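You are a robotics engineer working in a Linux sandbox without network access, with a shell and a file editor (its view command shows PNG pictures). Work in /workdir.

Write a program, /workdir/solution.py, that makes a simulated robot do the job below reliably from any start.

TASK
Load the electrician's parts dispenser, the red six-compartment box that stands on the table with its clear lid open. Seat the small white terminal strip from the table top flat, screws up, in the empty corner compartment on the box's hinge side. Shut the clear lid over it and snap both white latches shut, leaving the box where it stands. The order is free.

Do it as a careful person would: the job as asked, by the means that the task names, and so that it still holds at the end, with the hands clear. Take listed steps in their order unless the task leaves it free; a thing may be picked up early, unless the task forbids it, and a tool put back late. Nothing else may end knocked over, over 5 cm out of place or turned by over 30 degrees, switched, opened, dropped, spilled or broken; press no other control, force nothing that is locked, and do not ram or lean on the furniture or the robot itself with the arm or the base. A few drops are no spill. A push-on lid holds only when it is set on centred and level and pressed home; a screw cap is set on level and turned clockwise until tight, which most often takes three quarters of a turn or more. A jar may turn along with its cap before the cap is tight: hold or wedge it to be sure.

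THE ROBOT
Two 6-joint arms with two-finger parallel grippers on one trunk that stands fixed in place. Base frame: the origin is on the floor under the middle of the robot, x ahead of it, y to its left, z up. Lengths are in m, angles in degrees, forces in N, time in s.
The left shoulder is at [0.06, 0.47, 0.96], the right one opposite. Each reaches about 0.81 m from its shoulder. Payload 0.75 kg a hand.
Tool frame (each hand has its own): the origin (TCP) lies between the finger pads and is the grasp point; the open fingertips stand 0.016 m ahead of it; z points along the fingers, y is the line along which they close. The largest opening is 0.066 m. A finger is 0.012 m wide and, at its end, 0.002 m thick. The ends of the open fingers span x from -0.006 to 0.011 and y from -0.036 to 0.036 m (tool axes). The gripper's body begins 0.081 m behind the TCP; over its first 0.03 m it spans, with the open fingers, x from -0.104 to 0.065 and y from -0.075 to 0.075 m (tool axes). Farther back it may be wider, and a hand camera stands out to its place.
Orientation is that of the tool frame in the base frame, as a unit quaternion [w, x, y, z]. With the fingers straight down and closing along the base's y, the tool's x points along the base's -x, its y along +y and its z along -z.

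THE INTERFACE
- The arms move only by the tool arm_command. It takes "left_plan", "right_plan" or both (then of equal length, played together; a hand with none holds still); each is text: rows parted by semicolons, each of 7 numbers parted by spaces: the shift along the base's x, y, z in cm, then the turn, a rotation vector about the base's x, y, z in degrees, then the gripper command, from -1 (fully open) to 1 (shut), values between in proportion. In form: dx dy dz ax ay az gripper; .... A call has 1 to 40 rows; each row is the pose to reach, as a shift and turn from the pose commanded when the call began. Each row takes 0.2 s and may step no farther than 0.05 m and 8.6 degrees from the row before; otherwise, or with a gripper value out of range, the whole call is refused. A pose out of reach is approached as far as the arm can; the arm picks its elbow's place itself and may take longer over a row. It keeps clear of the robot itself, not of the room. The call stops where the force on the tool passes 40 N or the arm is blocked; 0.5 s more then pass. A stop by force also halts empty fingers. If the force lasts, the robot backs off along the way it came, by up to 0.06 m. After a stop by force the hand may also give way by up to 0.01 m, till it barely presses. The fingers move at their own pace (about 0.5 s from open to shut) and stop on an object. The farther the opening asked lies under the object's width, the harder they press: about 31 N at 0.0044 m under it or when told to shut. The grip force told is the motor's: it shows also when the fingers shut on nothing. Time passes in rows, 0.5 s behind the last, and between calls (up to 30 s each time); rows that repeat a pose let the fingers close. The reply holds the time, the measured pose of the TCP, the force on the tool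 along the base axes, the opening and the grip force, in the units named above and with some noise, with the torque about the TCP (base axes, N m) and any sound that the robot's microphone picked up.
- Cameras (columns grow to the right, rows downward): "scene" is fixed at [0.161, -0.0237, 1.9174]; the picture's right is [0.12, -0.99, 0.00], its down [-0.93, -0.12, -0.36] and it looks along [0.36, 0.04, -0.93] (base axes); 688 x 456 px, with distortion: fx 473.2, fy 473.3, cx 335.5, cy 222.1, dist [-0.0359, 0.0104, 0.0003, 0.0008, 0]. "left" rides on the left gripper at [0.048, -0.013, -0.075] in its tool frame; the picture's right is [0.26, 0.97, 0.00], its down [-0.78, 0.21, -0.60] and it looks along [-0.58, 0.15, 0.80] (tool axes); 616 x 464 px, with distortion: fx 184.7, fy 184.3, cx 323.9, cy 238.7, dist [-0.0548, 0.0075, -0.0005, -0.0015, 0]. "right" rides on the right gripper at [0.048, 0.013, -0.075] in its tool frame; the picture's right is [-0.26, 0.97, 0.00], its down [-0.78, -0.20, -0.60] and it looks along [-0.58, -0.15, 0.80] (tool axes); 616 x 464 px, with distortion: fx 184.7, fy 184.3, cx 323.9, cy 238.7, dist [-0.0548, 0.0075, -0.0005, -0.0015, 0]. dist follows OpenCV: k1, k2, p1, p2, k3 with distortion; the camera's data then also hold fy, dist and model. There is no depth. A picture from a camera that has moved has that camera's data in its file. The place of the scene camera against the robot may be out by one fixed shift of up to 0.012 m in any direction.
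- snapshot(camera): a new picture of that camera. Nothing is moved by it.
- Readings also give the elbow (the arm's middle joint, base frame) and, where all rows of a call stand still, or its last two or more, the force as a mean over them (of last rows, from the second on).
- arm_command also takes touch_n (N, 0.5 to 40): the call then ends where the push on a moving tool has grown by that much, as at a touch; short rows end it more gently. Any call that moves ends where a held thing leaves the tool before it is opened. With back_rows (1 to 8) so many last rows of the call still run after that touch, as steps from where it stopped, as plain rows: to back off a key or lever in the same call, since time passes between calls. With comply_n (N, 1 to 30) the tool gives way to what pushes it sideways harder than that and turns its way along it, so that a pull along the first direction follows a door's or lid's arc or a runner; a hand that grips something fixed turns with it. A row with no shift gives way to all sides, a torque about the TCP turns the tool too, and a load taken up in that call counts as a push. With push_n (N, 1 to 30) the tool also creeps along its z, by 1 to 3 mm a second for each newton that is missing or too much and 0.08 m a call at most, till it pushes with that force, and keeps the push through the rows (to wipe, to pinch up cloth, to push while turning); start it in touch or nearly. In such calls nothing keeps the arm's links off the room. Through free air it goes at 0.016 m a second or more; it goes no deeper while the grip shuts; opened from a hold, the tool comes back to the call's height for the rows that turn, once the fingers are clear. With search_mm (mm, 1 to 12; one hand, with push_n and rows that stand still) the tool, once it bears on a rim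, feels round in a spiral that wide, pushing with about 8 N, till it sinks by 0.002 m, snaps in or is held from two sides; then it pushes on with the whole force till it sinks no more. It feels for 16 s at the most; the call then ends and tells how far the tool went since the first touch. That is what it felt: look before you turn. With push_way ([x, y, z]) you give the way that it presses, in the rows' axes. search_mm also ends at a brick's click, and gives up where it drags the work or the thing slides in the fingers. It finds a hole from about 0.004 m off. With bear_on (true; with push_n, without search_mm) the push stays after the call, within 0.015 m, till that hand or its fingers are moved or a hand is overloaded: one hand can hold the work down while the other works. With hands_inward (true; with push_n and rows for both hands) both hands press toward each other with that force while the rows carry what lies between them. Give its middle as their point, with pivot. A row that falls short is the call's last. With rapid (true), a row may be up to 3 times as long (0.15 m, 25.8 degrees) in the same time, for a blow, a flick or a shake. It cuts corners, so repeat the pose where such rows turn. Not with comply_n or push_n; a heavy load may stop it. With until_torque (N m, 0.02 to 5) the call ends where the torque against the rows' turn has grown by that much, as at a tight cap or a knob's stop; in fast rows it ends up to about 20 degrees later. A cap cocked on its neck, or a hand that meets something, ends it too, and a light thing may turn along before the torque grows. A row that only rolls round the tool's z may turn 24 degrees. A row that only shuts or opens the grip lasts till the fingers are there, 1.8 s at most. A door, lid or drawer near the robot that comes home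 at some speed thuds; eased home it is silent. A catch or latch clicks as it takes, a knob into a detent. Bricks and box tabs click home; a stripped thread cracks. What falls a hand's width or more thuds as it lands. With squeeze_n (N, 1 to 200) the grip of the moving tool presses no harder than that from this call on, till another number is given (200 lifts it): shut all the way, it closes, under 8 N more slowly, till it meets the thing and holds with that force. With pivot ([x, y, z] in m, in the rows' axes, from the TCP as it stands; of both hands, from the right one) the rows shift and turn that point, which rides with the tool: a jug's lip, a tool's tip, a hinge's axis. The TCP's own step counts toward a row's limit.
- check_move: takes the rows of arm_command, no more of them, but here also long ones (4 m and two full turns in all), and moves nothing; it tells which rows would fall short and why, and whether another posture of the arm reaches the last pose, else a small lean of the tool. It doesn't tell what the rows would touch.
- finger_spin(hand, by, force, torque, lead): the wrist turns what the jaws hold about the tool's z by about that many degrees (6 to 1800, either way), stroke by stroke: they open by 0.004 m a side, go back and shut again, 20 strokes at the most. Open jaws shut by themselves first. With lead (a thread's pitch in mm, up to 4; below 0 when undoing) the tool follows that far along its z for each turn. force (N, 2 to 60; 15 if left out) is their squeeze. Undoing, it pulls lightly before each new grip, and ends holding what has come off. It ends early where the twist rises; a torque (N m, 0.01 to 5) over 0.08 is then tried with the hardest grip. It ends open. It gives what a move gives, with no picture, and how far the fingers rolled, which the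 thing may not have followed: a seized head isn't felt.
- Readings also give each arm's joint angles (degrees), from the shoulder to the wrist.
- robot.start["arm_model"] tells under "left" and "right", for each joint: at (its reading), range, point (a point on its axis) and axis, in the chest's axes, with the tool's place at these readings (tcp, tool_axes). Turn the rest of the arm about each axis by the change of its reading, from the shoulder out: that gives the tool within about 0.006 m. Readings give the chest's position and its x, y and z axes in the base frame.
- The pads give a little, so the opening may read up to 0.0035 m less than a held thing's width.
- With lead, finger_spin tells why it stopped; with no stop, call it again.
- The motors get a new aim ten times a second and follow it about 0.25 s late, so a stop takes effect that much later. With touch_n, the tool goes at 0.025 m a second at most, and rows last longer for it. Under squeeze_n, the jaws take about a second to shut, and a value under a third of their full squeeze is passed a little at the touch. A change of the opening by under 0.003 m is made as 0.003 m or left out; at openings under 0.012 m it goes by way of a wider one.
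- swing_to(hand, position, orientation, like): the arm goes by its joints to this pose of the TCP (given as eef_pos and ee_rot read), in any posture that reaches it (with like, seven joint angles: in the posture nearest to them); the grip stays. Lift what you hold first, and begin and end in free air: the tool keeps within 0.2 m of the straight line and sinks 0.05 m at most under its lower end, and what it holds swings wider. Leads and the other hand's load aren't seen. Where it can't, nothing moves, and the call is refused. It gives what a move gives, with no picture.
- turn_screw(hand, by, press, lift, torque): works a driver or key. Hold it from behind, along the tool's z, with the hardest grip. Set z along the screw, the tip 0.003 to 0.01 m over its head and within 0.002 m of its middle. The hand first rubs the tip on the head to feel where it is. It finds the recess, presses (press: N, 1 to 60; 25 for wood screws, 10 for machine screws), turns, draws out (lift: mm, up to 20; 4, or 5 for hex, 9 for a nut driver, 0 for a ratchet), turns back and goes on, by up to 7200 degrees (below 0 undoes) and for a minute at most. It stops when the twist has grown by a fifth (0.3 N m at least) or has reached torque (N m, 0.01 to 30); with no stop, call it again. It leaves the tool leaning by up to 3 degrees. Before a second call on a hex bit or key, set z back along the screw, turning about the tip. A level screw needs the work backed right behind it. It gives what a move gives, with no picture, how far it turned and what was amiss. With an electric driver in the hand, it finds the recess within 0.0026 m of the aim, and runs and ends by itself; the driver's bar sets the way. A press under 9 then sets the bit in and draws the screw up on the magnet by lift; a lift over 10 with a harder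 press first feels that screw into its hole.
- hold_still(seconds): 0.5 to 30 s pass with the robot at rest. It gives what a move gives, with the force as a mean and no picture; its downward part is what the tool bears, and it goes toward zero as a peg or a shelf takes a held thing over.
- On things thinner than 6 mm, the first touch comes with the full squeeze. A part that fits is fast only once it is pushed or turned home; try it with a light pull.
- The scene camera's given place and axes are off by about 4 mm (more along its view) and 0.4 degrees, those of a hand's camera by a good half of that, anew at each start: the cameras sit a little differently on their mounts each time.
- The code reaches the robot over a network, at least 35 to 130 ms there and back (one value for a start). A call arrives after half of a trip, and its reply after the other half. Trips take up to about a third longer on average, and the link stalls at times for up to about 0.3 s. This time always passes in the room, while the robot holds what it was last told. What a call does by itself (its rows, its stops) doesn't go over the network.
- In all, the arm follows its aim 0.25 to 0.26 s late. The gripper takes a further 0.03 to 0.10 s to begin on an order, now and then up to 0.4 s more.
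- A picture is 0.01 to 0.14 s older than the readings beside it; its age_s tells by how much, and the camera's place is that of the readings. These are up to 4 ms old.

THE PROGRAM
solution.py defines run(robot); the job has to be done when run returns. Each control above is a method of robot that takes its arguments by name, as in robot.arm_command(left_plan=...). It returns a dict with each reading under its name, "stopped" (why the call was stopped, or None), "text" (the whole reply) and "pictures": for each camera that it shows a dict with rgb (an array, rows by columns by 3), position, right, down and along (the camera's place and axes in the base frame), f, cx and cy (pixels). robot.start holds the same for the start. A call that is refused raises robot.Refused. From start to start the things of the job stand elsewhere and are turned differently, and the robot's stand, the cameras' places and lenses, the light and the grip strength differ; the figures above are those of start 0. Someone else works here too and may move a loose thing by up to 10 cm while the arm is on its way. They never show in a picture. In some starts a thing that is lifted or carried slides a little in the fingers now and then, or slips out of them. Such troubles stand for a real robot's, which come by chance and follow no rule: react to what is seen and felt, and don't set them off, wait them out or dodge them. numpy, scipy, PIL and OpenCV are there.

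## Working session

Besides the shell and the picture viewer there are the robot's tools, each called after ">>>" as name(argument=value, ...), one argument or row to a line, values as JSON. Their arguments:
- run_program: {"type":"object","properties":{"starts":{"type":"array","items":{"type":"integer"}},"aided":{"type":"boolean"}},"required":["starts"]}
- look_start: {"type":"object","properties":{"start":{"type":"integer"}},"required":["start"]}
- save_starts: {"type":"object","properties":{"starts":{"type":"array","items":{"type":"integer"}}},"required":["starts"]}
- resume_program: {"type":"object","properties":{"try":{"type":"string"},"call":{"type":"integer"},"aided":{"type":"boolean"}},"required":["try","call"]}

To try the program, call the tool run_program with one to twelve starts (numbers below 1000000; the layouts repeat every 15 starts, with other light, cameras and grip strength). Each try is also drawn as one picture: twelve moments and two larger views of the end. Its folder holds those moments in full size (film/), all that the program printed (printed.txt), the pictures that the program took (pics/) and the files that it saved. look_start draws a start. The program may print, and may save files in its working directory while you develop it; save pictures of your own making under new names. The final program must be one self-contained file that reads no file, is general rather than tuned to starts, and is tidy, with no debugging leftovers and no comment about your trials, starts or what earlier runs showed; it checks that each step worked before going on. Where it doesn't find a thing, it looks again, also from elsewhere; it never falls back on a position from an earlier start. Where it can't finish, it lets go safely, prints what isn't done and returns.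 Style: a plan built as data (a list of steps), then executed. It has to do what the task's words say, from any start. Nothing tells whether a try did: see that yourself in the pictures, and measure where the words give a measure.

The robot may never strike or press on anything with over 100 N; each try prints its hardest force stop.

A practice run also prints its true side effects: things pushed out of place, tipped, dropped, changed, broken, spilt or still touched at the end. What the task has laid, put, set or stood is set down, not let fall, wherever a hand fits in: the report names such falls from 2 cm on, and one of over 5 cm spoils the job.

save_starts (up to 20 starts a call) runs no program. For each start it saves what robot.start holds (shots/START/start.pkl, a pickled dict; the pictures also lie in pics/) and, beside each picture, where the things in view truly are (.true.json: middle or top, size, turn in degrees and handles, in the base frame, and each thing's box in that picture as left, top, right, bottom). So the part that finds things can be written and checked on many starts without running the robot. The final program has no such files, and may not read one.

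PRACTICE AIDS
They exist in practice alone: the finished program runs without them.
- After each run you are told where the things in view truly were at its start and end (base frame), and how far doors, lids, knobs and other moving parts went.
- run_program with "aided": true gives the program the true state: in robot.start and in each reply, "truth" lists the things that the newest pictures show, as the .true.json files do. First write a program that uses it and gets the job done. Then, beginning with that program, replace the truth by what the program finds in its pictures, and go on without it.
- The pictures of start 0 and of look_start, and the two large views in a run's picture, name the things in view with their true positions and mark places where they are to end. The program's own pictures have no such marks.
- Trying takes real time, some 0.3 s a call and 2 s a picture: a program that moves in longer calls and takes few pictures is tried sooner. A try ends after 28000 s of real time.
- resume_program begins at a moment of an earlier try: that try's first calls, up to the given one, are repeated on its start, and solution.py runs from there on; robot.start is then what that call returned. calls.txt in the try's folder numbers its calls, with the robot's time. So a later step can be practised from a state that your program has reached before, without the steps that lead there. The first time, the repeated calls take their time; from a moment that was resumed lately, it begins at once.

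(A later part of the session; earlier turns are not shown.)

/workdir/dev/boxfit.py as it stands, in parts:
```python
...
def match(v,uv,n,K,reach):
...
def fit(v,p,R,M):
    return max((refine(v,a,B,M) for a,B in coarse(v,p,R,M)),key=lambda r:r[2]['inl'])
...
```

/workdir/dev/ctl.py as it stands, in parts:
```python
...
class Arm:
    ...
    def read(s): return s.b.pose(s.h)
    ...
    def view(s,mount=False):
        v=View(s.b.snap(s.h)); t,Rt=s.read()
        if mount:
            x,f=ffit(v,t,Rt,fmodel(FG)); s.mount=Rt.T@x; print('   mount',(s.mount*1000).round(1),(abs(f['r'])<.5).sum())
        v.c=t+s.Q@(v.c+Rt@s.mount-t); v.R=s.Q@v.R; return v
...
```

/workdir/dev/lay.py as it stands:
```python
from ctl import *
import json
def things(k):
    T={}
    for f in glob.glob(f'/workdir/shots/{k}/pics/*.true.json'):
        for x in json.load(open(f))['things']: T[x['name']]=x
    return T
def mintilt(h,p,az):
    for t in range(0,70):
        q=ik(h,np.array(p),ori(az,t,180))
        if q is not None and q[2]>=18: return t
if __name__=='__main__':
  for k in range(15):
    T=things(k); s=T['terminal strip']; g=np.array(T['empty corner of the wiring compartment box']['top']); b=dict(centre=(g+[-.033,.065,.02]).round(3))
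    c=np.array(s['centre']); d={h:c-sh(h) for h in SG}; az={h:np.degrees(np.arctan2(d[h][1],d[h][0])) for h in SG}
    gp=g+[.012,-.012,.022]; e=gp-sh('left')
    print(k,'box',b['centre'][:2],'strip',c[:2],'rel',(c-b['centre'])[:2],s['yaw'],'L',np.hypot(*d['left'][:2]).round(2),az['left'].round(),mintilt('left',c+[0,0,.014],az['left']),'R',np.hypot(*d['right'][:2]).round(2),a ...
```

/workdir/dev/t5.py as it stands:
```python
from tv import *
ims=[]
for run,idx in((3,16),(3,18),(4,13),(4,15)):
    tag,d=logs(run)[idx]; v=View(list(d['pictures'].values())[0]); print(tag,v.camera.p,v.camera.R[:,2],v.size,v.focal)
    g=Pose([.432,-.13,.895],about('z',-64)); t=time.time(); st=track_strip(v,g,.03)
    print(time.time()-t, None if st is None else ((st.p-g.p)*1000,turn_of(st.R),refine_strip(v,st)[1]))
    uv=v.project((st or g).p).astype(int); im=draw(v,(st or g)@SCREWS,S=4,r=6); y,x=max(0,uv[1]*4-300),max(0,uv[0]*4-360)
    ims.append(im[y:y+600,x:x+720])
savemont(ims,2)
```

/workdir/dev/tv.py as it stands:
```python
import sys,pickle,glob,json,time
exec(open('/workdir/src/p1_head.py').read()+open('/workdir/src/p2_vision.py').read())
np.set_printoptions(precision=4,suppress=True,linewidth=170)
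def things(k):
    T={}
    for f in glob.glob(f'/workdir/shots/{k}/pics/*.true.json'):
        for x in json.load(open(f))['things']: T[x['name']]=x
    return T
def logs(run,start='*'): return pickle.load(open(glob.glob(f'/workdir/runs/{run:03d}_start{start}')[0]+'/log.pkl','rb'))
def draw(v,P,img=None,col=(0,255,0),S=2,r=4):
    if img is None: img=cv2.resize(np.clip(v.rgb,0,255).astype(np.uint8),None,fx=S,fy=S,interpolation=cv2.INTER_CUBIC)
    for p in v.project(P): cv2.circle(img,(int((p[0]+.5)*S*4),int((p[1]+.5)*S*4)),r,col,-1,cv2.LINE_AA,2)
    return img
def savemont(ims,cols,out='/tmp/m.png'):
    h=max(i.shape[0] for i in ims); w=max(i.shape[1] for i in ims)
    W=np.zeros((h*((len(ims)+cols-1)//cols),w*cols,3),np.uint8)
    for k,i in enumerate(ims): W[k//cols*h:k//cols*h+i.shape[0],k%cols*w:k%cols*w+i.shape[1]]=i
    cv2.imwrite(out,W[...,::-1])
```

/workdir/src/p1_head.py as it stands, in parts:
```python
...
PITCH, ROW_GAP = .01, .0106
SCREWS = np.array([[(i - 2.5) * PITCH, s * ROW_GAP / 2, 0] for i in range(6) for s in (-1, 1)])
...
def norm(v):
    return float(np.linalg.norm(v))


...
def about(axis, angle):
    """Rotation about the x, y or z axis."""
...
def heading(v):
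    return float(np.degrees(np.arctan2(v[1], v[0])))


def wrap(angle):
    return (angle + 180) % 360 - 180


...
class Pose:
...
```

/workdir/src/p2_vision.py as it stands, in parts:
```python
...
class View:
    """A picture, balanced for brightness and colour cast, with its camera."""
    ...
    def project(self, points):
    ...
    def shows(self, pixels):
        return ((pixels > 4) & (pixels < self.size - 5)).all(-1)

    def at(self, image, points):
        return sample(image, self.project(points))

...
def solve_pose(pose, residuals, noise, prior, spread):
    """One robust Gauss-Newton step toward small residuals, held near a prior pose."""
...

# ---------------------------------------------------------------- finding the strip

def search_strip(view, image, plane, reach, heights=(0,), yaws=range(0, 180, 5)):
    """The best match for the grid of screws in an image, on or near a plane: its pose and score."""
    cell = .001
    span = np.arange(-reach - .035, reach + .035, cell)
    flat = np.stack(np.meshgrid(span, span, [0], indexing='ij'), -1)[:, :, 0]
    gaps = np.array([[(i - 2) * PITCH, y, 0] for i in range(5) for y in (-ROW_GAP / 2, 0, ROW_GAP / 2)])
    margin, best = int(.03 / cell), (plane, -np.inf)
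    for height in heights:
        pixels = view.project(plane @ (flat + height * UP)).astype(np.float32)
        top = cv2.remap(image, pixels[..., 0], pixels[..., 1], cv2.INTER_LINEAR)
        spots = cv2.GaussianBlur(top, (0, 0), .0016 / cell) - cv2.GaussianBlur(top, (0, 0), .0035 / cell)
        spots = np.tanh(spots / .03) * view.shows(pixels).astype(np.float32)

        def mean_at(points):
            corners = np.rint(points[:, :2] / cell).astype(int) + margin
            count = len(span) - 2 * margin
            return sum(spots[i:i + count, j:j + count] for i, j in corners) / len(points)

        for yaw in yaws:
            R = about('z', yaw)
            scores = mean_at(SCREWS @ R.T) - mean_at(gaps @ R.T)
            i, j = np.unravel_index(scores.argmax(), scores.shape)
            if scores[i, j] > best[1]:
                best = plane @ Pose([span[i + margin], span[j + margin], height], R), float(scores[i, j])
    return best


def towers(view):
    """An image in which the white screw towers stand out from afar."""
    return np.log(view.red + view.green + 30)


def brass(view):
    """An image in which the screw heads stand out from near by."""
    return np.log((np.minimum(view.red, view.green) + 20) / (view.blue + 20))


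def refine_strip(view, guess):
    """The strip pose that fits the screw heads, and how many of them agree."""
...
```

```bash
cd /workdir; sed -i 's/^PITCH, ROW_GAP = .*/PITCH = .01/; s/^SCREWS = .*/SCREWS = PITCH * np.array([[i - 2.5, j - .5, 0] for i in range(6) for j in range(2)])/' src/p1_head.py
python3 - <<'E'
s=open('/workdir/src/p2_vision.py').read()
s=s[:s.index('# ---------------------------------------------------------------- finding the strip')]
s+='''# ---------------------------------------------------------------- finding the strip

GRID = .0015


def spots(image):
    """What stands out at the scale of a screw, in a top view."""
    return cv2.GaussianBlur(image, (0, 0), .0016 / GRID) - cv2.GaussianBlur(image, (0, 0), .004 / GRID)


def screw_pattern():
    x, y = np.meshgrid(np.arange(-22, 23) * GRID, np.arange(-8, 9) * GRID)
    pattern = spots(sum(np.exp(-((x - a) / .0035) ** 2 - ((y - b) / .0042) ** 2) for a, b, _ in SCREWS))
    return (pattern / norm(pattern)).astype(np.float32)


def brass(view):
    """An image in which the screw heads stand out from near by."""
    return np.log((np.minimum(view.red, view.green) + 20) / (view.blue + 20))


def towers(view):
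    """An image in which the white screw towers stand out from afar."""
    return np.log(view.red + view.green + 30) + np.clip(brass(view), 0, .4)


def match_strip(view, image, plane, reach, heights=(0,), yaws=range(0, 180, 5)):
    """Poses on or near a plane where an image shows the pattern of screws, the likeliest first."""
    half, pattern, matches = int((reach + .035) / GRID), screw_pattern(), []
    span = np.arange(-half, half + 1) * GRID
    for height in heights:
        pixels = view.project(plane @ np.stack(np.meshgrid(span, span, [height]), -1)[:, :, 0])
        top = cv2.remap(image, pixels.astype(np.float32), None, cv2.INTER_LINEAR)
        top = (np.tanh(10 * spots(top)) * view.shows(pixels)).astype(np.float32)
        for yaw in yaws:
            turned = cv2.warpAffine(top, cv2.getRotationMatrix2D((half, half), yaw, 1), top.shape)
            energy = (cv2.blur(turned * turned, pattern.shape[::-1]) + .01) * pattern.size
            _, score, _, (i, j) = cv2.minMaxLoc(cv2.filter2D(turned, -1, pattern) / np.sqrt(energy))
            matches.append((score, plane @ Pose(R=about('z', yaw)) @ Pose([span[i], span[j], height])))
    return [pose for _, pose in sorted(matches, key=lambda match: -match[0])]


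def refine_strip(view, guess):
    """The strip pose that fits the screw heads, how many agree, and how many are plainly missing."""
    image, strip = brass(view), guess
    span = np.arange(-.004, .0041, .0004)
    patch = np.array([[x, y, 0] for x in span for y in span if np.hypot(x, y) < .0041])
    for noise in (.8, .4, .2, .1, .1):
        points = strip @ (SCREWS[:, None] + patch)
        values = view.at(image, points)
        low, high = np.percentile(values, 20, axis=1), values.max(1)
        weights = np.maximum(values - (.6 * low + .4 * high)[:, None], 1e-6)
        found = view.project((points * weights[..., None]).sum(1) / weights.sum(1)[:, None])
        good = (high - low > max(.08, .4 * np.percentile(high - low, 70))) & view.shows(found)
        if good.sum() < 6:
            return guess, 0, 12

        def residuals(pose):
            return (view.project(pose @ SCREWS[good]) - found[good]).ravel()

        strip = solve_pose(strip, residuals, noise, guess, [.02] * 3 + [6] * 3)
    agree = good & (np.linalg.norm(view.project(strip @ SCREWS) - found, axis=1) < 1)
    behind_finger = np.percentile(view.at(view.rgb.mean(2), points), 30, axis=1) < 75
    return strip, int(agree.sum()), int((~agree & ~behind_finger).sum())


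def track_strip(view, guess, reach, yaws=range(0, 180, 5), needed=10):
    """The strip, screws up, near where a hand camera expects it; or None."""
    roughs = match_strip(view, brass(view), guess, reach, np.arange(-.024, .025, .008), yaws)[:3]
    strip = max((refine_strip(view, pose) for pose in [guess] + roughs), key=lambda fit: fit[1])[0]
    fits = [refine_strip(view, strip @ Pose([k * PITCH, 0, 0])) for k in (0, -1, 1, -2, 2)]
    strip, agreeing, missing = max(fits, key=lambda fit: fit[1] - fit[2])
    if agreeing < needed or missing > 1:
        return None
    return strip if strip.R[:, 0] @ guess.R[:, 0] > 0 else strip @ Pose(R=about('z', 180))
'''
open('/workdir/src/p2_vision.py','w').write(s)
E
cd dev; python3 t5.py; cat > t7.py <<'E'
from tv import *
F=pickle.load(open('/tmp/scene_fits.pkl','rb'))
t=time.time(); bad=[]
for k,(bp,bR,sp,sR) in F.items():
    S=pickle.load(open(f'/workdir/shots/{k}/start.pkl','rb')); v=View(S['pictures']['scene']); s=things(k)['terminal strip']
    m=match_strip(v,towers(v),Pose(bp+[0,0,-.04]),.42)
    rank=[i for i,p in enumerate(m) if norm(p.p[:2]-s['centre'][:2])<.035]
    print(k,rank[:4],((m[0].p-s['centre'])*1000).round(),round(wrap(2*(heading(m[0].R[:,0])-s['yaw']))/2),end=' | ')
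print((time.time()-t)/55)
E
python3 t7.py
```

```text
snap right  [ 0.3728 -0.1437  1.0233] [ 0.6906  0.159  -0.7056] [616 464] [184.7 184.3]
2.1378629207611084 (array([-1.2255,  7.539 , -2.0184]), array([  1.556 ,   0.9971, -66.9595]), 12)
snap right  [ 0.4473 -0.1917  1.0029] [-0.1922  0.7125 -0.6748] [616 464] [184.7 184.3]
1.9046244621276855 (array([-2.727 ,  3.2716, -1.2363]), array([  1.264 ,   0.3839, -67.1874]), 12)
snap right  [ 0.4581 -0.0856  1.0781] [ 0.0765  0.1982 -0.9772] [616 464] [184.7 184.3]
2.2035632133483887 (array([-0.451 ,  5.3181, -0.4092]), array([ -0.4428,   3.4491, -66.7707]), 12)
snap right  [ 0.4057 -0.0693  1.0756] [ 0.7236  0.0313 -0.6895] [616 464] [184.7 184.3]
2.2597568035125732 (array([-3.0104,  9.8436,  2.0991]), array([  1.1709,   3.01  , -66.6517]), 10)
0 [0, 1, 2, 9] [-4. -3. 12.] -1 | 1 [0, 1, 4, 11] [-1.  0.  8.] 1 | 2 [0, 1, 2, 3] [0. 1. 5.] -3 | 3 [0, 1, 2, 3] [ 4. -1.  9.] 1 | 4 [0, 1, 3, 6] [ 3.  5. -1.] 2 | 5 [0, 1, 2, 11] [-1. -5.  3.] -1 | 6 [0, 1, 3, 4] [-5.  6. 18.] 1 | 7 [0, 1, 2, 3] [-5.  6. 15.] 1 | 8 [0, 1, 2, 3] [-2.  1. 10.] -1 | 9 [0, 1, 2, 3] [10. -8.  8.] 0 | 10 [0, 1, 2, 20] [ 3.  9. 17.] 2 | 11 [0, 1, 2, 3] [-2. -5.  8.] 3 | 12 [0, 1, 2, 3] [-4. -3.  1.] -3 | 13 [0, 1, 2, 9] [ 8.  0. -2.] -1 | 14 [0, 1, 5, 12] [12. -3.  7.] -2 | 15 [0, 1, 3, 4] [ 3. -5. 16.] 4 | 16 [0, 1, 2, 12] [0. 5. 6.] 1 | 17 [0, 1, 2, 4] [ 3.  4. -0.] 2 | 18 [0, 1, 2, 17] [-1.  2.  9.] 1 | 19 [0, 1, 2, 3] [ 2. -8.  4.] -3 | 20 [0, 1, 2, 3] [-12.  -1.   9.] -1 | 21 [0, 1, 2, 3] [ 7. 18.  4.] 1 | 22 [0, 1, 2, 3] [-3. -4. 22.] 1 | 23 [0, 1, 2, 3] [ 5.  1. 10.] -1 | 24 [0, 1, 2, 4] [8. 0. 4.] 0 | 25 [0, 1, 3, 6] [1. 3. 6.] 2 | 26 [0, 1, 2, 3] [-0. -3. -4.] 3 | 27 [0, 1, 3, 5] [-4.  7.  3.] -3 | 28 [0, 1, 2, 8] [-4.  0.  1.] -1 | 29 [0, 1, 4,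 10] [4. 1. 7.] 3 | 30 [0, 1, 2, 3] [-11.   1.  10.] -1 | 31 [0, 1, 2, 5] [-3.  3.  2.] 1 | 32 [0, 1, 2, 3] [1. 1. 5.] 2 | 33 [0, 1, 2, 3] [-6. -0. 11.] 1 | 34 [0, 1, 5, 7] [-1.  1. 27.] 2 | 35 [0, 1, 2, 3] [ 6. -4.  9.] -1 | 36 [0, 1, 2, 11] [ 1.  8. 11.] 1 | 37 [0, 1, 2, 4] [-6. -6.  6.] 1 | 38 [0, 1, 2, 5] [6. 4. 1.] -1 | 39 [0, 1, 2, 4] [7. 5. 8.] 0 | 40 [0, 1, 2, 3] [2. 3. 7.] 2 | 41 [0, 1, 2, 3] [1. 8. 4.] -2 | 42 [0, 1, 2, 3] [-12.  -3.   2.] 2 | 43 [0, 1, 2, 6] [-7. -2. 18.] -1 | 44 [0, 1, 5, 12] [ 5.  7. 10.] -2 | 45 [0, 1, 2, 3] [-1. 15.  9.] -1 | 46 [0, 1, 2, 9] [-1.  9. 13.] 1 | 47 [0, 1, 2, 3] [-2. -4. 11.] 2 | 48 [0, 1, 2, 5] [-4. -5.  8.] 1 | 49 [0, 1, 4, 5] [ 5.  6. 11.] 2 | 50 [0, 1, 2, 5] [ 4. -4.  2.] -1 | 51 [0, 1, 2, 4] [-1.  6.  5.] 1 | 52 [0, 1, 2, 3] [1. 5. 6.] 1 | 53 [0, 1, 2, 3] [4. 4. 6.] -1 | 54 [0, 1, 2, 12] [ 6. -0.  4.] 0 | 4.760220995816318
```

```bash
ps aux --sort=-%cpu | head -5; cd /workdir; cat runs/007_start0/printed.txt | cut -c1-220; cat runs/012_start0/printed.txt | cut -c1-220 | head -70
```

```text
USER       PID %CPU %MEM    VSZ   RSS TTY      STAT START   TIME COMMAND
agent     3136 20.0  0.1   7112  4192 ?        R    11:52   0:00 ps aux --sort=-%cpu
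root      2793  0.5  0.0      0     0 ?        I    11:26   0:08 [kdamond.0]
root         1  0.2  0.2  61836 11004 ?        S<Ll 09:25   0:21 /process_api --firecracker-init --addr 0.0.0.0:2024 --max-ws-buffer-size 32768 --block-local-connections --log-vsock-port 5002 --control-vsock-port 5001 --listen-vsock-port 2024 --tcp-readiness-only --auth-required
      angles [91.9, 45.5, 45.3] box [0.586 0.123 0.929] [0.  5.9 0. ]
1 sw l t 2.2 [0.4778, 0.1805, 1.0484] lag [  1.8  -2.5 -20.4] F [14.9, -9.1, 4.2] w 0.066 q [ 31.2  10.2  84.4  10.7  56.5 159.1]  
   box fit 181 212 [-3.  -3.1 -1.8] [-2.5  0.8 -1.2]
3 via l 4.2 err [0.8 0.  1.3] [ 0.2 -0.3 -0.2] F [-15.0, 3.3, -7.9] w 0.0439  
4 pre l 6.6 err [-0.1  1.4 -1.9] [0.4 0.2 0.2] F [-21.6, -0.7, -3.7] w 0.0439  
   box fit 133 202 [17.8  0.8  9.3] [-1.3 -4.1  1.4]
6 in l 8.8 err [0.7 0.9 0.7] [ 0.1 -0.   0.2] F [-22.7, 3.8, -0.9] w 0.0439  
      angles [91.9, 45.5, 45.3] box [0.586 0.123 0.929] [0.  5.9 0. ]
8 80 l 10.0 err [ 1.3  0.7 -0.8] [-0.1 -0.1  0. ] F [26.5, -1.3, 0.4] w 0.024  
      angles [86.5, 45.5, 45.3] box [0.584 0.122 0.928] [1.8 2.7 0.5]
9 55 l 11.8 err [ 0.3 -0.4  1.4] [ 0.1 -0.   0.3] F [20.8, -2.4, -1.0] w 0.024  
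      angles [68.2, 45.5, 45.3] box [0.582 0.12  0.927] [2.8 0.6 0. ]
10 30 l 13.9 err [-0.2 -0.2 -0.1] [-0.2  0.   0.2] F [18.0, -1.5, -3.7] w 0.024  
      angles [30.0, 45.5, 45.3] box [0.582 0.12  0.927] [3.2 0.  0. ]
11 15 l 15.1 err [0.2 0.9 1.7] [ 0.1 -0.1 -0.3] F [15.6, -0.6, -3.0] w 0.024  
      angles [17.5, 45.5, 45.3] box [0.582 0.12  0.927] [3.2 0.  0. ]
12 8 l 16.3 err [ 0.7 -0.1 -1.3] [-0.   0.3  0.3] F [2.5, 1.5, 5.3] w 0.024  
      angles [7.5, 45.5, 45.3] box [0.582 0.12  0.927] [3.2 0.  0. ]
14 out l 18.7 err [-2.1 -1.6 -1.8] [ 0.4 -0.1 -0.1] F [15.6, -2.4, -5.9] w 0.024  ['heard: thud']
      angles [-0.0, 45.5, 45.3] box [0.582 0.12  0.927] [3.2 0.  0. ]
16 up l 20.0 err [-1.2  0.2 -1.7] [ 0.1  0.2 -0.2] F [15.7, -1.6, -2.2] w 0.0  
      angles [-0.0, 45.5, 45.3] box [0.582 0.12  0.927] [3.2 0.  0. ]
      angles [-0.0, 45.5, 45.3] box [0.582 0.12  0.927] [3.2 0.  0. ]
1 sw l t 22.3 [0.4684, 0.1211, 0.9865] lag [-2.7  3.1 -8.4] F [-11.1, 10.6, -1.5] w 0.0 q [ 38.6  16.1  88.7   7.3  43.1 117.9]  
2  l 24.1 err [ 0.8 -1.2  1.3] [-0.1 -0.2  0.1] F [-7.7, 5.8, -0.2] w 0.0655  
   mount [ 4.4  1.4 -5.9] 51
   box fit 138 212 [-0.9  1.6  1.4] [-2.3  0.6 -0.7]
4 pre l 25.8 err [-1.1 -0.2  1.1] [-0.1 -0.2 -0.1] F [-12.3, 10.8, 0.1] w 0.0655  
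   box fit 120 212 [1.6 0.8 1. ] [ 0.2 -0.4  0.3]
6 near l 27.8 err [ 0.7 -0.3  0.3] [ 0.1 -0.1 -0. ] F [-11.0, 11.3, 0.1] w 0.0655  
   box fit 98 212 [0.1 0.9 0.1] [-0.1  0.1  0.1]
      angles [-0.0, 45.5, 45.3] box [0.582 0.12  0.927] [3.2 0.  0. ]
8 on l 29.5 err [ 1.3 -1.6  3.2] [-0.3 -0.2 -0.2] dq [-0.2 -0.2 -0.4  0.1 -0.5 -0.1] F [-13.4, 10.7, 2.0] w 0.0655 0.1  
      angles [-0.0, 45.6, 45.3] box [0.582 0.12  0.927] [ 3.2 -0.   0.5]
9 N3 l 30.6 err [ 2.2 -2.1  2.2] [-0.5 -0.7 -0.1] dq [-0.2  0.2  0.5 -0.1  0.7  0.5] F [7.9, -7.3, 13.7] w 0.066 1.1  
      angles [-0.0, 45.6, 45.3] box [0.582 0.119 0.927] [3.3 0.1 0.5]
10 N6 l 31.8 err [ 1.9 -1.8  2. ] [-0.  -0.9 -0.3] dq [-0.3  0.6  0.8  0.4  1.2  0.3] F [13.4, -12.1, 15.8] w 0.066 1.5  
      angles [-0.0, 45.6, 45.3] box [0.582 0.119 0.927] [3.3 0.1 0.5]
12 w0.058 l 32.8 err [-1.  -1.2  2.8] [ 0.  -0.  -0.2] dq [-0.3  0.9 -0.1  0.2  0.3  0.5] F [-11.0, 5.9, 9.5] w 0.0586 1.9  
      angles [-0.0, 45.6, 43.9] box [0.581 0.119 0.927] [3.3 0.  0. ]
13 w0.055 l 33.8 err [-1.8 -2.2  3.4] [ 0.1 -0.2 -0.8] dq [-0.4  0.9 -0.1  0.1  0.2  0.1] F [-12.3, 8.2, 7.6] w 0.0559 1.5  
      angles [-0.0, 45.6, 35.5] box [0.581 0.119 0.927] [3.3 0.  0. ]
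14 w0.052 l 34.8 err [-2.3 -3.2  3.8] [-0.3 -0.4 -0.7] dq [-0.5  1.1 -0.5 -0.2  0.8  0.7] F [-14.3, 8.6, 7.4] w 0.0521 0.8  
      angles [-0.0, 45.6, 25.7] box [0.581 0.119 0.927] [3.3 0.  0. ]
16 w0.049 l 35.8 err [-2.4 -3.9  4.3] [-0.3 -0.5 -0.6] dq [-0.6  1.7  0.  -0.3  1.   0.5] F [-12.9, 7.4, 11.9] w 0.0494 1.3  
      angles [-0.0, 45.6, 18.7] box [0.581 0.119 0.927] [3.3 0.  0. ]
17 w0.046 l 36.7 err [-3.1 -4.3  4.5] [-0.1 -0.5 -0.8] dq [-0.7  1.6  0.1 -0.1  0.7  0.5] F [-15.3, 7.9, 10.8] w 0.0468 0.8  
      angles [-0.0, 45.6, 7.8] box [0.58  0.12  0.927] [ 3.2 -0.  -0. ]
18 w0.043 l 37.7 err [-4.2 -4.1  4.8] [-0.2 -0.9 -1.2] dq [-0.8  2.1 -0.7 -0.3  1.3  1. ] F [-15.5, 7.2, 11.5] w 0.0444 5.5  
      angles [-0.0, 45.6, 6.5] box [0.58  0.119 0.927] [ 3.2 -0.  -0.5]
20 w0.04 l 38.7 err [-4.4 -4.1  5. ] [-0.2 -0.4 -1.2] dq [-0.7  1.8 -0.1 -0.5  0.5  0.9] F [-16.4, 9.4, 12.1] w 0.0415 5.7  ['heard: click']
      angles [-0.0, 45.6, -0.0] box [0.58  0.119 0.927] [ 3.2 -0.  -0.5]
21 w0.037 l 39.7 err [-3.8 -5.3  4.6] [-0.1 -0.8 -1.3] dq [-0.8  1.7 -0.  -0.2  0.9  0.9] F [-18.3, 9.8, 12.1] w 0.0413 14.8  
      angles [-0.0, 45.6, -0.0] box [0.582 0.119 0.927] [2.8 0.2 0. ]
22 w0.034 l 41.2 err [-5.1 -5.7  4.8] [-0.1 -0.5 -1.2] dq [-0.9  1.7 -0.  -0.3  0.6  0.6] F [-9.4, 2.6, 13.4] w 0.0377 12.4  
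      angles [-0.0, 45.6, -0.0] box [0.584 0.119 0.927] [2.8 0.2 0. ]
24 unload l 42.4 err [-1.6 -5.5  5.7] [-0.8 -0.6 -0.4] dq [-0.6  0.1 -0.7 -0.1  0.   0.3] F [-19.6, 12.3, -0.8] w 0.0358 6.3  
25 off l 44.2 err [-2.5  0.4 -6. ] [ 0.6  0.6 -0.1] dq [-0.3 -2.7 -0.7  0.1  0.3  0.1] F [4.1, -4.6, -6.4] w 0.0497 0.1  
      angles [-0.0, 45.6, 0.0] box [0.586 0.124 0.927] [3.3 0.  0.5]
27 pre l 46.2 err [ 1.3 -1.4  1.7] [ 0.1 -0.1 -0.2] F [14.1, -7.4, -0.9] w 0.0655  
   box fit 110 177 [5.7 3.2 2.7] [-0.5 -0.8  0.7]
29 near l 48.3 err [ 2.7 -0.4  2.1] [-0.2 -0.5 -0.2] F [-10.5, 6.0, 1.1] w 0.0655  
   box fit 113 172 [ 0.7  1.5 -0.3] [ 0.2 -0.2  0.3]
      angles [-0.0, 45.6, 0.0] box [0.586 0.124 0.927] [3.3 0.  0.5]
31 on l 50.0 err [1.5 0.4 3.1] [-0.2 -0.5  0.3] dq [ 0.2  0.  -0.7  0.4 -0.2 -0.1] F [-11.6, 6.5, 1.8] w 0.0655 0.1  
      angles [-0.0, 45.6, 0.0] box [0.587 0.124 0.927] [3.2 0.  0.9]
32 N3 l 51.2 err [ 1.2 -0.4  3. ] [-0.2 -0.3  0.1] dq [ 0.2  0.3 -0.2  0.1  0.4 -0.2] F [-5.6, 2.0, 4.9] w 0.066 1.4  
      angles [-0.0, 45.6, 0.0] box [0.587 0.124 0.927] [3.3 0.  0.9]
33 N6 l 52.4 err [ 0.5 -0.4  1.7] [-0.1 -0.5 -0.5] dq [ 0.2  0.7  0.8 -0.5  0.9  0.9] F [7.6, -2.6, 12.8] w 0.066 1.0  
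      angles [-0.0, 45.7, 0.0] box [0.586 0.123 0.927] [3.2 0.4 0.9]
35 w0.058 l 53.4 err [-2.  -1.3  1.8] [ 0.  -0.2 -0.6] dq [-0.4  0.9 -0.3 -0.4  0.5  0.8] F [-13.2, 4.3, 7.2] w 0.0588 2.3  
      angles [-0.0, 43.2, 0.0] box [0.584 0.123 0.927] [2.8 0.3 1.4]
36 w0.055 l 54.4 err [-0.7 -2.3  2.3] [ 0.1 -0.3 -0.9] dq [-0.4  0.6  0.1 -0.3  0.3  0.9] F [-11.9, 2.7, 8.4] w 0.055 0.7  
      angles [-0.0, 32.8, 0.0] box [0.585 0.123 0.927] [2.3 1.3 1.4]
37 w0.052 l 55.3 err [-1.8 -3.2  2.5] [ 0.1 -0.6 -0.9] dq [-0.7  0.9 -0.2 -0.3  0.7  0.7] F [-11.5, 0.8, 7.0] w 0.0523 1.2  
      angles [-0.0, 24.6, 0.0] box [0.585 0.123 0.927] [2.8 0.2 1.4]
39 w0.049 l 56.4 err [-2.3 -3.6  2.6] [ 0.  -0.5 -0.9] dq [-0.7  1.4  0.  -0.4  0.8  0.7] F [-12.2, 1.3, 10.8] w 0.0499 1.2  
      angles [-0.0, 17.9, 0.0] box [0.585 0.123 0.927] [2.8 0.2 1.4]
40 w0.046 l 57.3 err [-2.4 -3.8  3.2] [-0.2 -0.2 -1.1] dq [-0.6  1.3  0.3 -0.8  0.3  1. ] F [-13.8, 2.5, 12.0] w 0.0458 0.1  
      angles [-0.0, 7.8, 0.0] box [0.584 0.124 0.927] [2.8 0.3 1.4]
41 w0.043 l 58.3 err [-2.  -3.2  3.4] [ 0.2 -0.4 -0.9] dq [-0.7  1.4  0.4 -0.3  0.4  0.4] F [-12.8, 1.9, 10.8] w 0.0449 5.9  
      angles [-0.0, 6.8, 0.0] box [0.586 0.124 0.927] [1.8 1.9 1.4]
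43 w0.04 l 59.8 err [-1.7 -3.1  3.4] [-0.4 -0.3 -0.9] dq [-0.5  1.4  0.2 -0.9  0.5  1. ] F [-13.1, 2.0, 12.3] w 0.0442 12.5  
      angles [-0.0, 5.8, 0.0] box [0.588 0.124 0.927] [1.4 2.9 1.4]
44 w0.037 l 61.3 err [-1.5 -3.   3.8] [-0.1 -0.4 -0.9] dq [-0.6  1.4  0.4 -0.7  0.3  0.7] F [-13.9, 2.1, 11.3] w 0.0389 6.3  ['heard: click']
      angles [-0.0, -0.0, 0.0] box [0.589 0.125 0.927] [0.4 3.7 1.4]
45 w0.034 l 62.2 err [-1.7 -3.4  3.5] [-0.1 -0.4 -0.9] dq [-0.6  1.3  0.3 -0.7  0.2  0.7] F [-14.2, 3.6, 11.5] w 0.0382 13.8  
      angles [-0.0, -0.0, 0.0] box [0.591 0.124 0.927] [0.4 3.7 0.9]
47 unload l 63.5 err [ 0.1 -3.4  3.9] [-0.5 -0.5 -0.3] dq [-0.5 -0.   0.5 -0.4 -0.2  0.5] F [2.1, -2.6, 10.4] w 0.0367 9.1  
48 off l 65.2 err [-0.1 -0.3 -0.2] [-0.1  0.3 -0.2] dq [-0.2 -2.6 -0.4 -0.2 -0.1  0.4] F [1.0, -1.3, -7.9] w 0.0497 0.1  
      angles [-0.0, 0.0, 0.0] box [0.592 0.126 0.927] [ 3.2 -0.  -0.5]
```

```bash
cd /workdir/dev; for f in an11.py an12.py an13.py; do echo "## $f"; cat $f; done; cat e11.py; ls ../runs/013_start0 ../runs/013_start0/film
```

```text
## an11.py
from ctl import *
ims=[]
for tag,d in logs(13):
    if tag.startswith('snap'):
        v=View(d['pictures']['scene']); t=np.array(d['read']['left_eef_pos']); Rt=q2R(d['read']['left_ee_rot'])
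        z=Rt[:,2]; u=unit(np.cross(v.R[:,2],z)); 
        zz,uu=np.meshgrid(np.arange(-.2,.05,.00025),np.arange(-.14,.14,.00025))
        P=t+zz[...,None]*z+uu[...,None]*u; m=v.project(P).astype(np.float32)
        im=cv2.remap(v.rgb,m[...,0],m[...,1],cv2.INTER_CUBIC); im=(255*(im/255.)**.55).astype(np.uint8)
        for k in range(0,1000,80): cv2.line(im,(k,0),(k,1120),(255,0,0) if k==800 else(0,160,255),1)
        for k in range(0,1120,80): cv2.line(im,(0,k),(1000,k),(255,0,0) if k==560 else(0,160,255),1)
        print(Rt.T@u); ims.append(im)
savemont([ims[0],ims[1]],2); savemont([ims[3],ims[4]],2,'/tmp/m2.png')
## an12.py
from ctl import *
def depth(R,tip,h):
    "deepest level of the tip's lower corner before a finger edge meets the cell's rim; tip: XY of tip centre from cell centre"
    best=1
    for s in(-1,1):
        for x0,kx,ky in((-.0046,-.37,.1),(-.0046,-.29,.46),(.0046,.33,.1),(.0046,.24,.46)):
            p=R@[x0,s*h,0]; e=R@[kx,s*ky,-1]; low=(R@[-.0046,0,0])[2]
            for ax,half in((0,.033),(1,.032)):
                d=(np.sign(e[ax])*half-tip[ax]-p[ax])/e[ax]
                if abs(tip[ax]+p[ax])>half-.002: return 0
                best=min(best,p[2]+d*e[2]-low)
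    return best
for t in(28,34,40):
  for az in(-25,-30,-35,-40,-45,-50):
    R=ori(az,t,180); u=Rz(az); best=None
    for s in(.015,.02):
      for cx in np.arange(-.006,.0061,.0005):
        for cy in np.arange(-.01,.0101,.001):
            c=np.array([cx,cy,0]); C=np.array([c+u@[a*.03,b*.009,0] for a in(-1,1) for b in(-1,1)])
            m=min(.033-abs(C[:,0]).max(),.032-abs(C[:,1]).max())
            tip=c+u@[s,0,0]; rail=max((tip+R@[.0156,y,-.091])[0] for y in(-.075,.075))+.0343
            m2=.0713-rail; D=depth(R,tip,.0105)
            sc=min(m,.004)*4+min(m2,.004)*2+min(D,.033)
            if best is None or sc>best[0]: best=(sc,s,cx,cy,m,m2,D)
    print(t,az,(np.array(best[1:])*1000).round(1))
## an13.py
from lay import *
ims=[];ims2=[]
for k in range(15):
    S=pickle.load(open(f'/workdir/shots/{k}/start.pkl','rb')); v=View(S['pictures']['scene']); s=things(k)['terminal strip']
    a,b=np.meshgrid(np.arange(-.08,.08,.0004),np.arange(-.05,.05,.0004))
    P=np.array(s['centre'])+np.stack([a,-b,0*a+.006],-1)@Rz(s['yaw']).T; m=v.project(P).astype(np.float32)
    im=cv2.remap(v.rgb,m[...,0],m[...,1],cv2.INTER_CUBIC); ims.append(im)
    f=im.astype(np.float32); y=np.log((f[...,:2].min(2)+20)/(f[...,2]+20)); y-=np.median(y)
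    ims2.append(np.repeat(np.clip(80+y*700,0,255).astype(np.uint8)[...,None],3,2))
    print(k,np.linalg.norm(v.project(np.array(s['centre'])+[.01,0,0])-v.project(s['centre'])).round(1),end='; ')
savemont(ims+ims2,5)
def run(robot):
    b=Bot(robot); a=Arm(b,'left')
    try:
        v=View(robot.start['pictures']['scene']); z=v.R[:,0]; al=v.R[:,2]
        p=v.c+al*.57+z*.05
        for k,roll in enumerate((0,90,45,180,-90)):
            R=np.c_[-al,np.cross(z,-al),z]@Rz(roll); print(ik('left',p,R))
            try: a.swing(p,R)
            except Exception as e: print(e); continue
            a.go(p,R,g=gw(.018),hold=2); b.snap('scene')
    finally: b.save()
../runs/013_start0:
calls.txt
film
film.png
log.pkl
pics
printed.txt
solution.py

../runs/013_start0/film:
00_0s.png
01_4s.png
02_4s.png
03_7s.png
04_7s.png
05_10s.png
06_10s.png
07_13s.png
08_13s.png
09_17s.png
10_17s.png
11_17s.png
```

```bash
cd /workdir/dev; python3 an11.py; python3 an12.py
```

```text
[-0.0033  1.      0.    ]
[1.     0.0013 0.    ]
[0.7057 0.7086 0.    ]
[-0.011  -0.9999 -0.    ]
[-0.9999  0.0109 -0.    ]
28 -25 [15.   0.  -5.   2.  17.9 33.1]
28 -30 [20.   0.  -3.   2.5  7.2 33.2]
28 -35 [15.   0.  -4.   3.3  5.4 31.3]
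28 -40 [15.  -0.5 -2.   3.7 -0.  29.9]
28 -45 [15.  -1.5 -0.   3.9 -4.7 28.3]
28 -50 [15.  -3.5 -0.   3.2 -8.  26. ]
34 -25 [20.   0.  -5.   2.  21.6 30.3]
34 -30 [20.   0.  -5.   2.5 15.  30.1]
34 -35 [20.   0.  -4.   3.3  8.7 29.2]
34 -40 [20.  -0.5 -2.   3.7  3.  28. ]
34 -45 [15.  -1.5 -0.   3.9  1.7 23.9]
34 -50 [15.  -3.5 -0.   3.2 -2.2 22.1]
40 -25 [20.   0.  -7.   2.  29.4 25.8]
40 -30 [20.   0.  -6.   2.5 22.5 24.9]
40 -35 [20.   0.  -4.   3.3 15.7 24.1]
40 -40 [20.   0.  -1.   4.2  9.1 22.7]
40 -45 [20.  -1.  -0.   4.4  3.7 22.4]
40 -50 [15.  -3.5 -0.   3.2  3.3 18.4]
```

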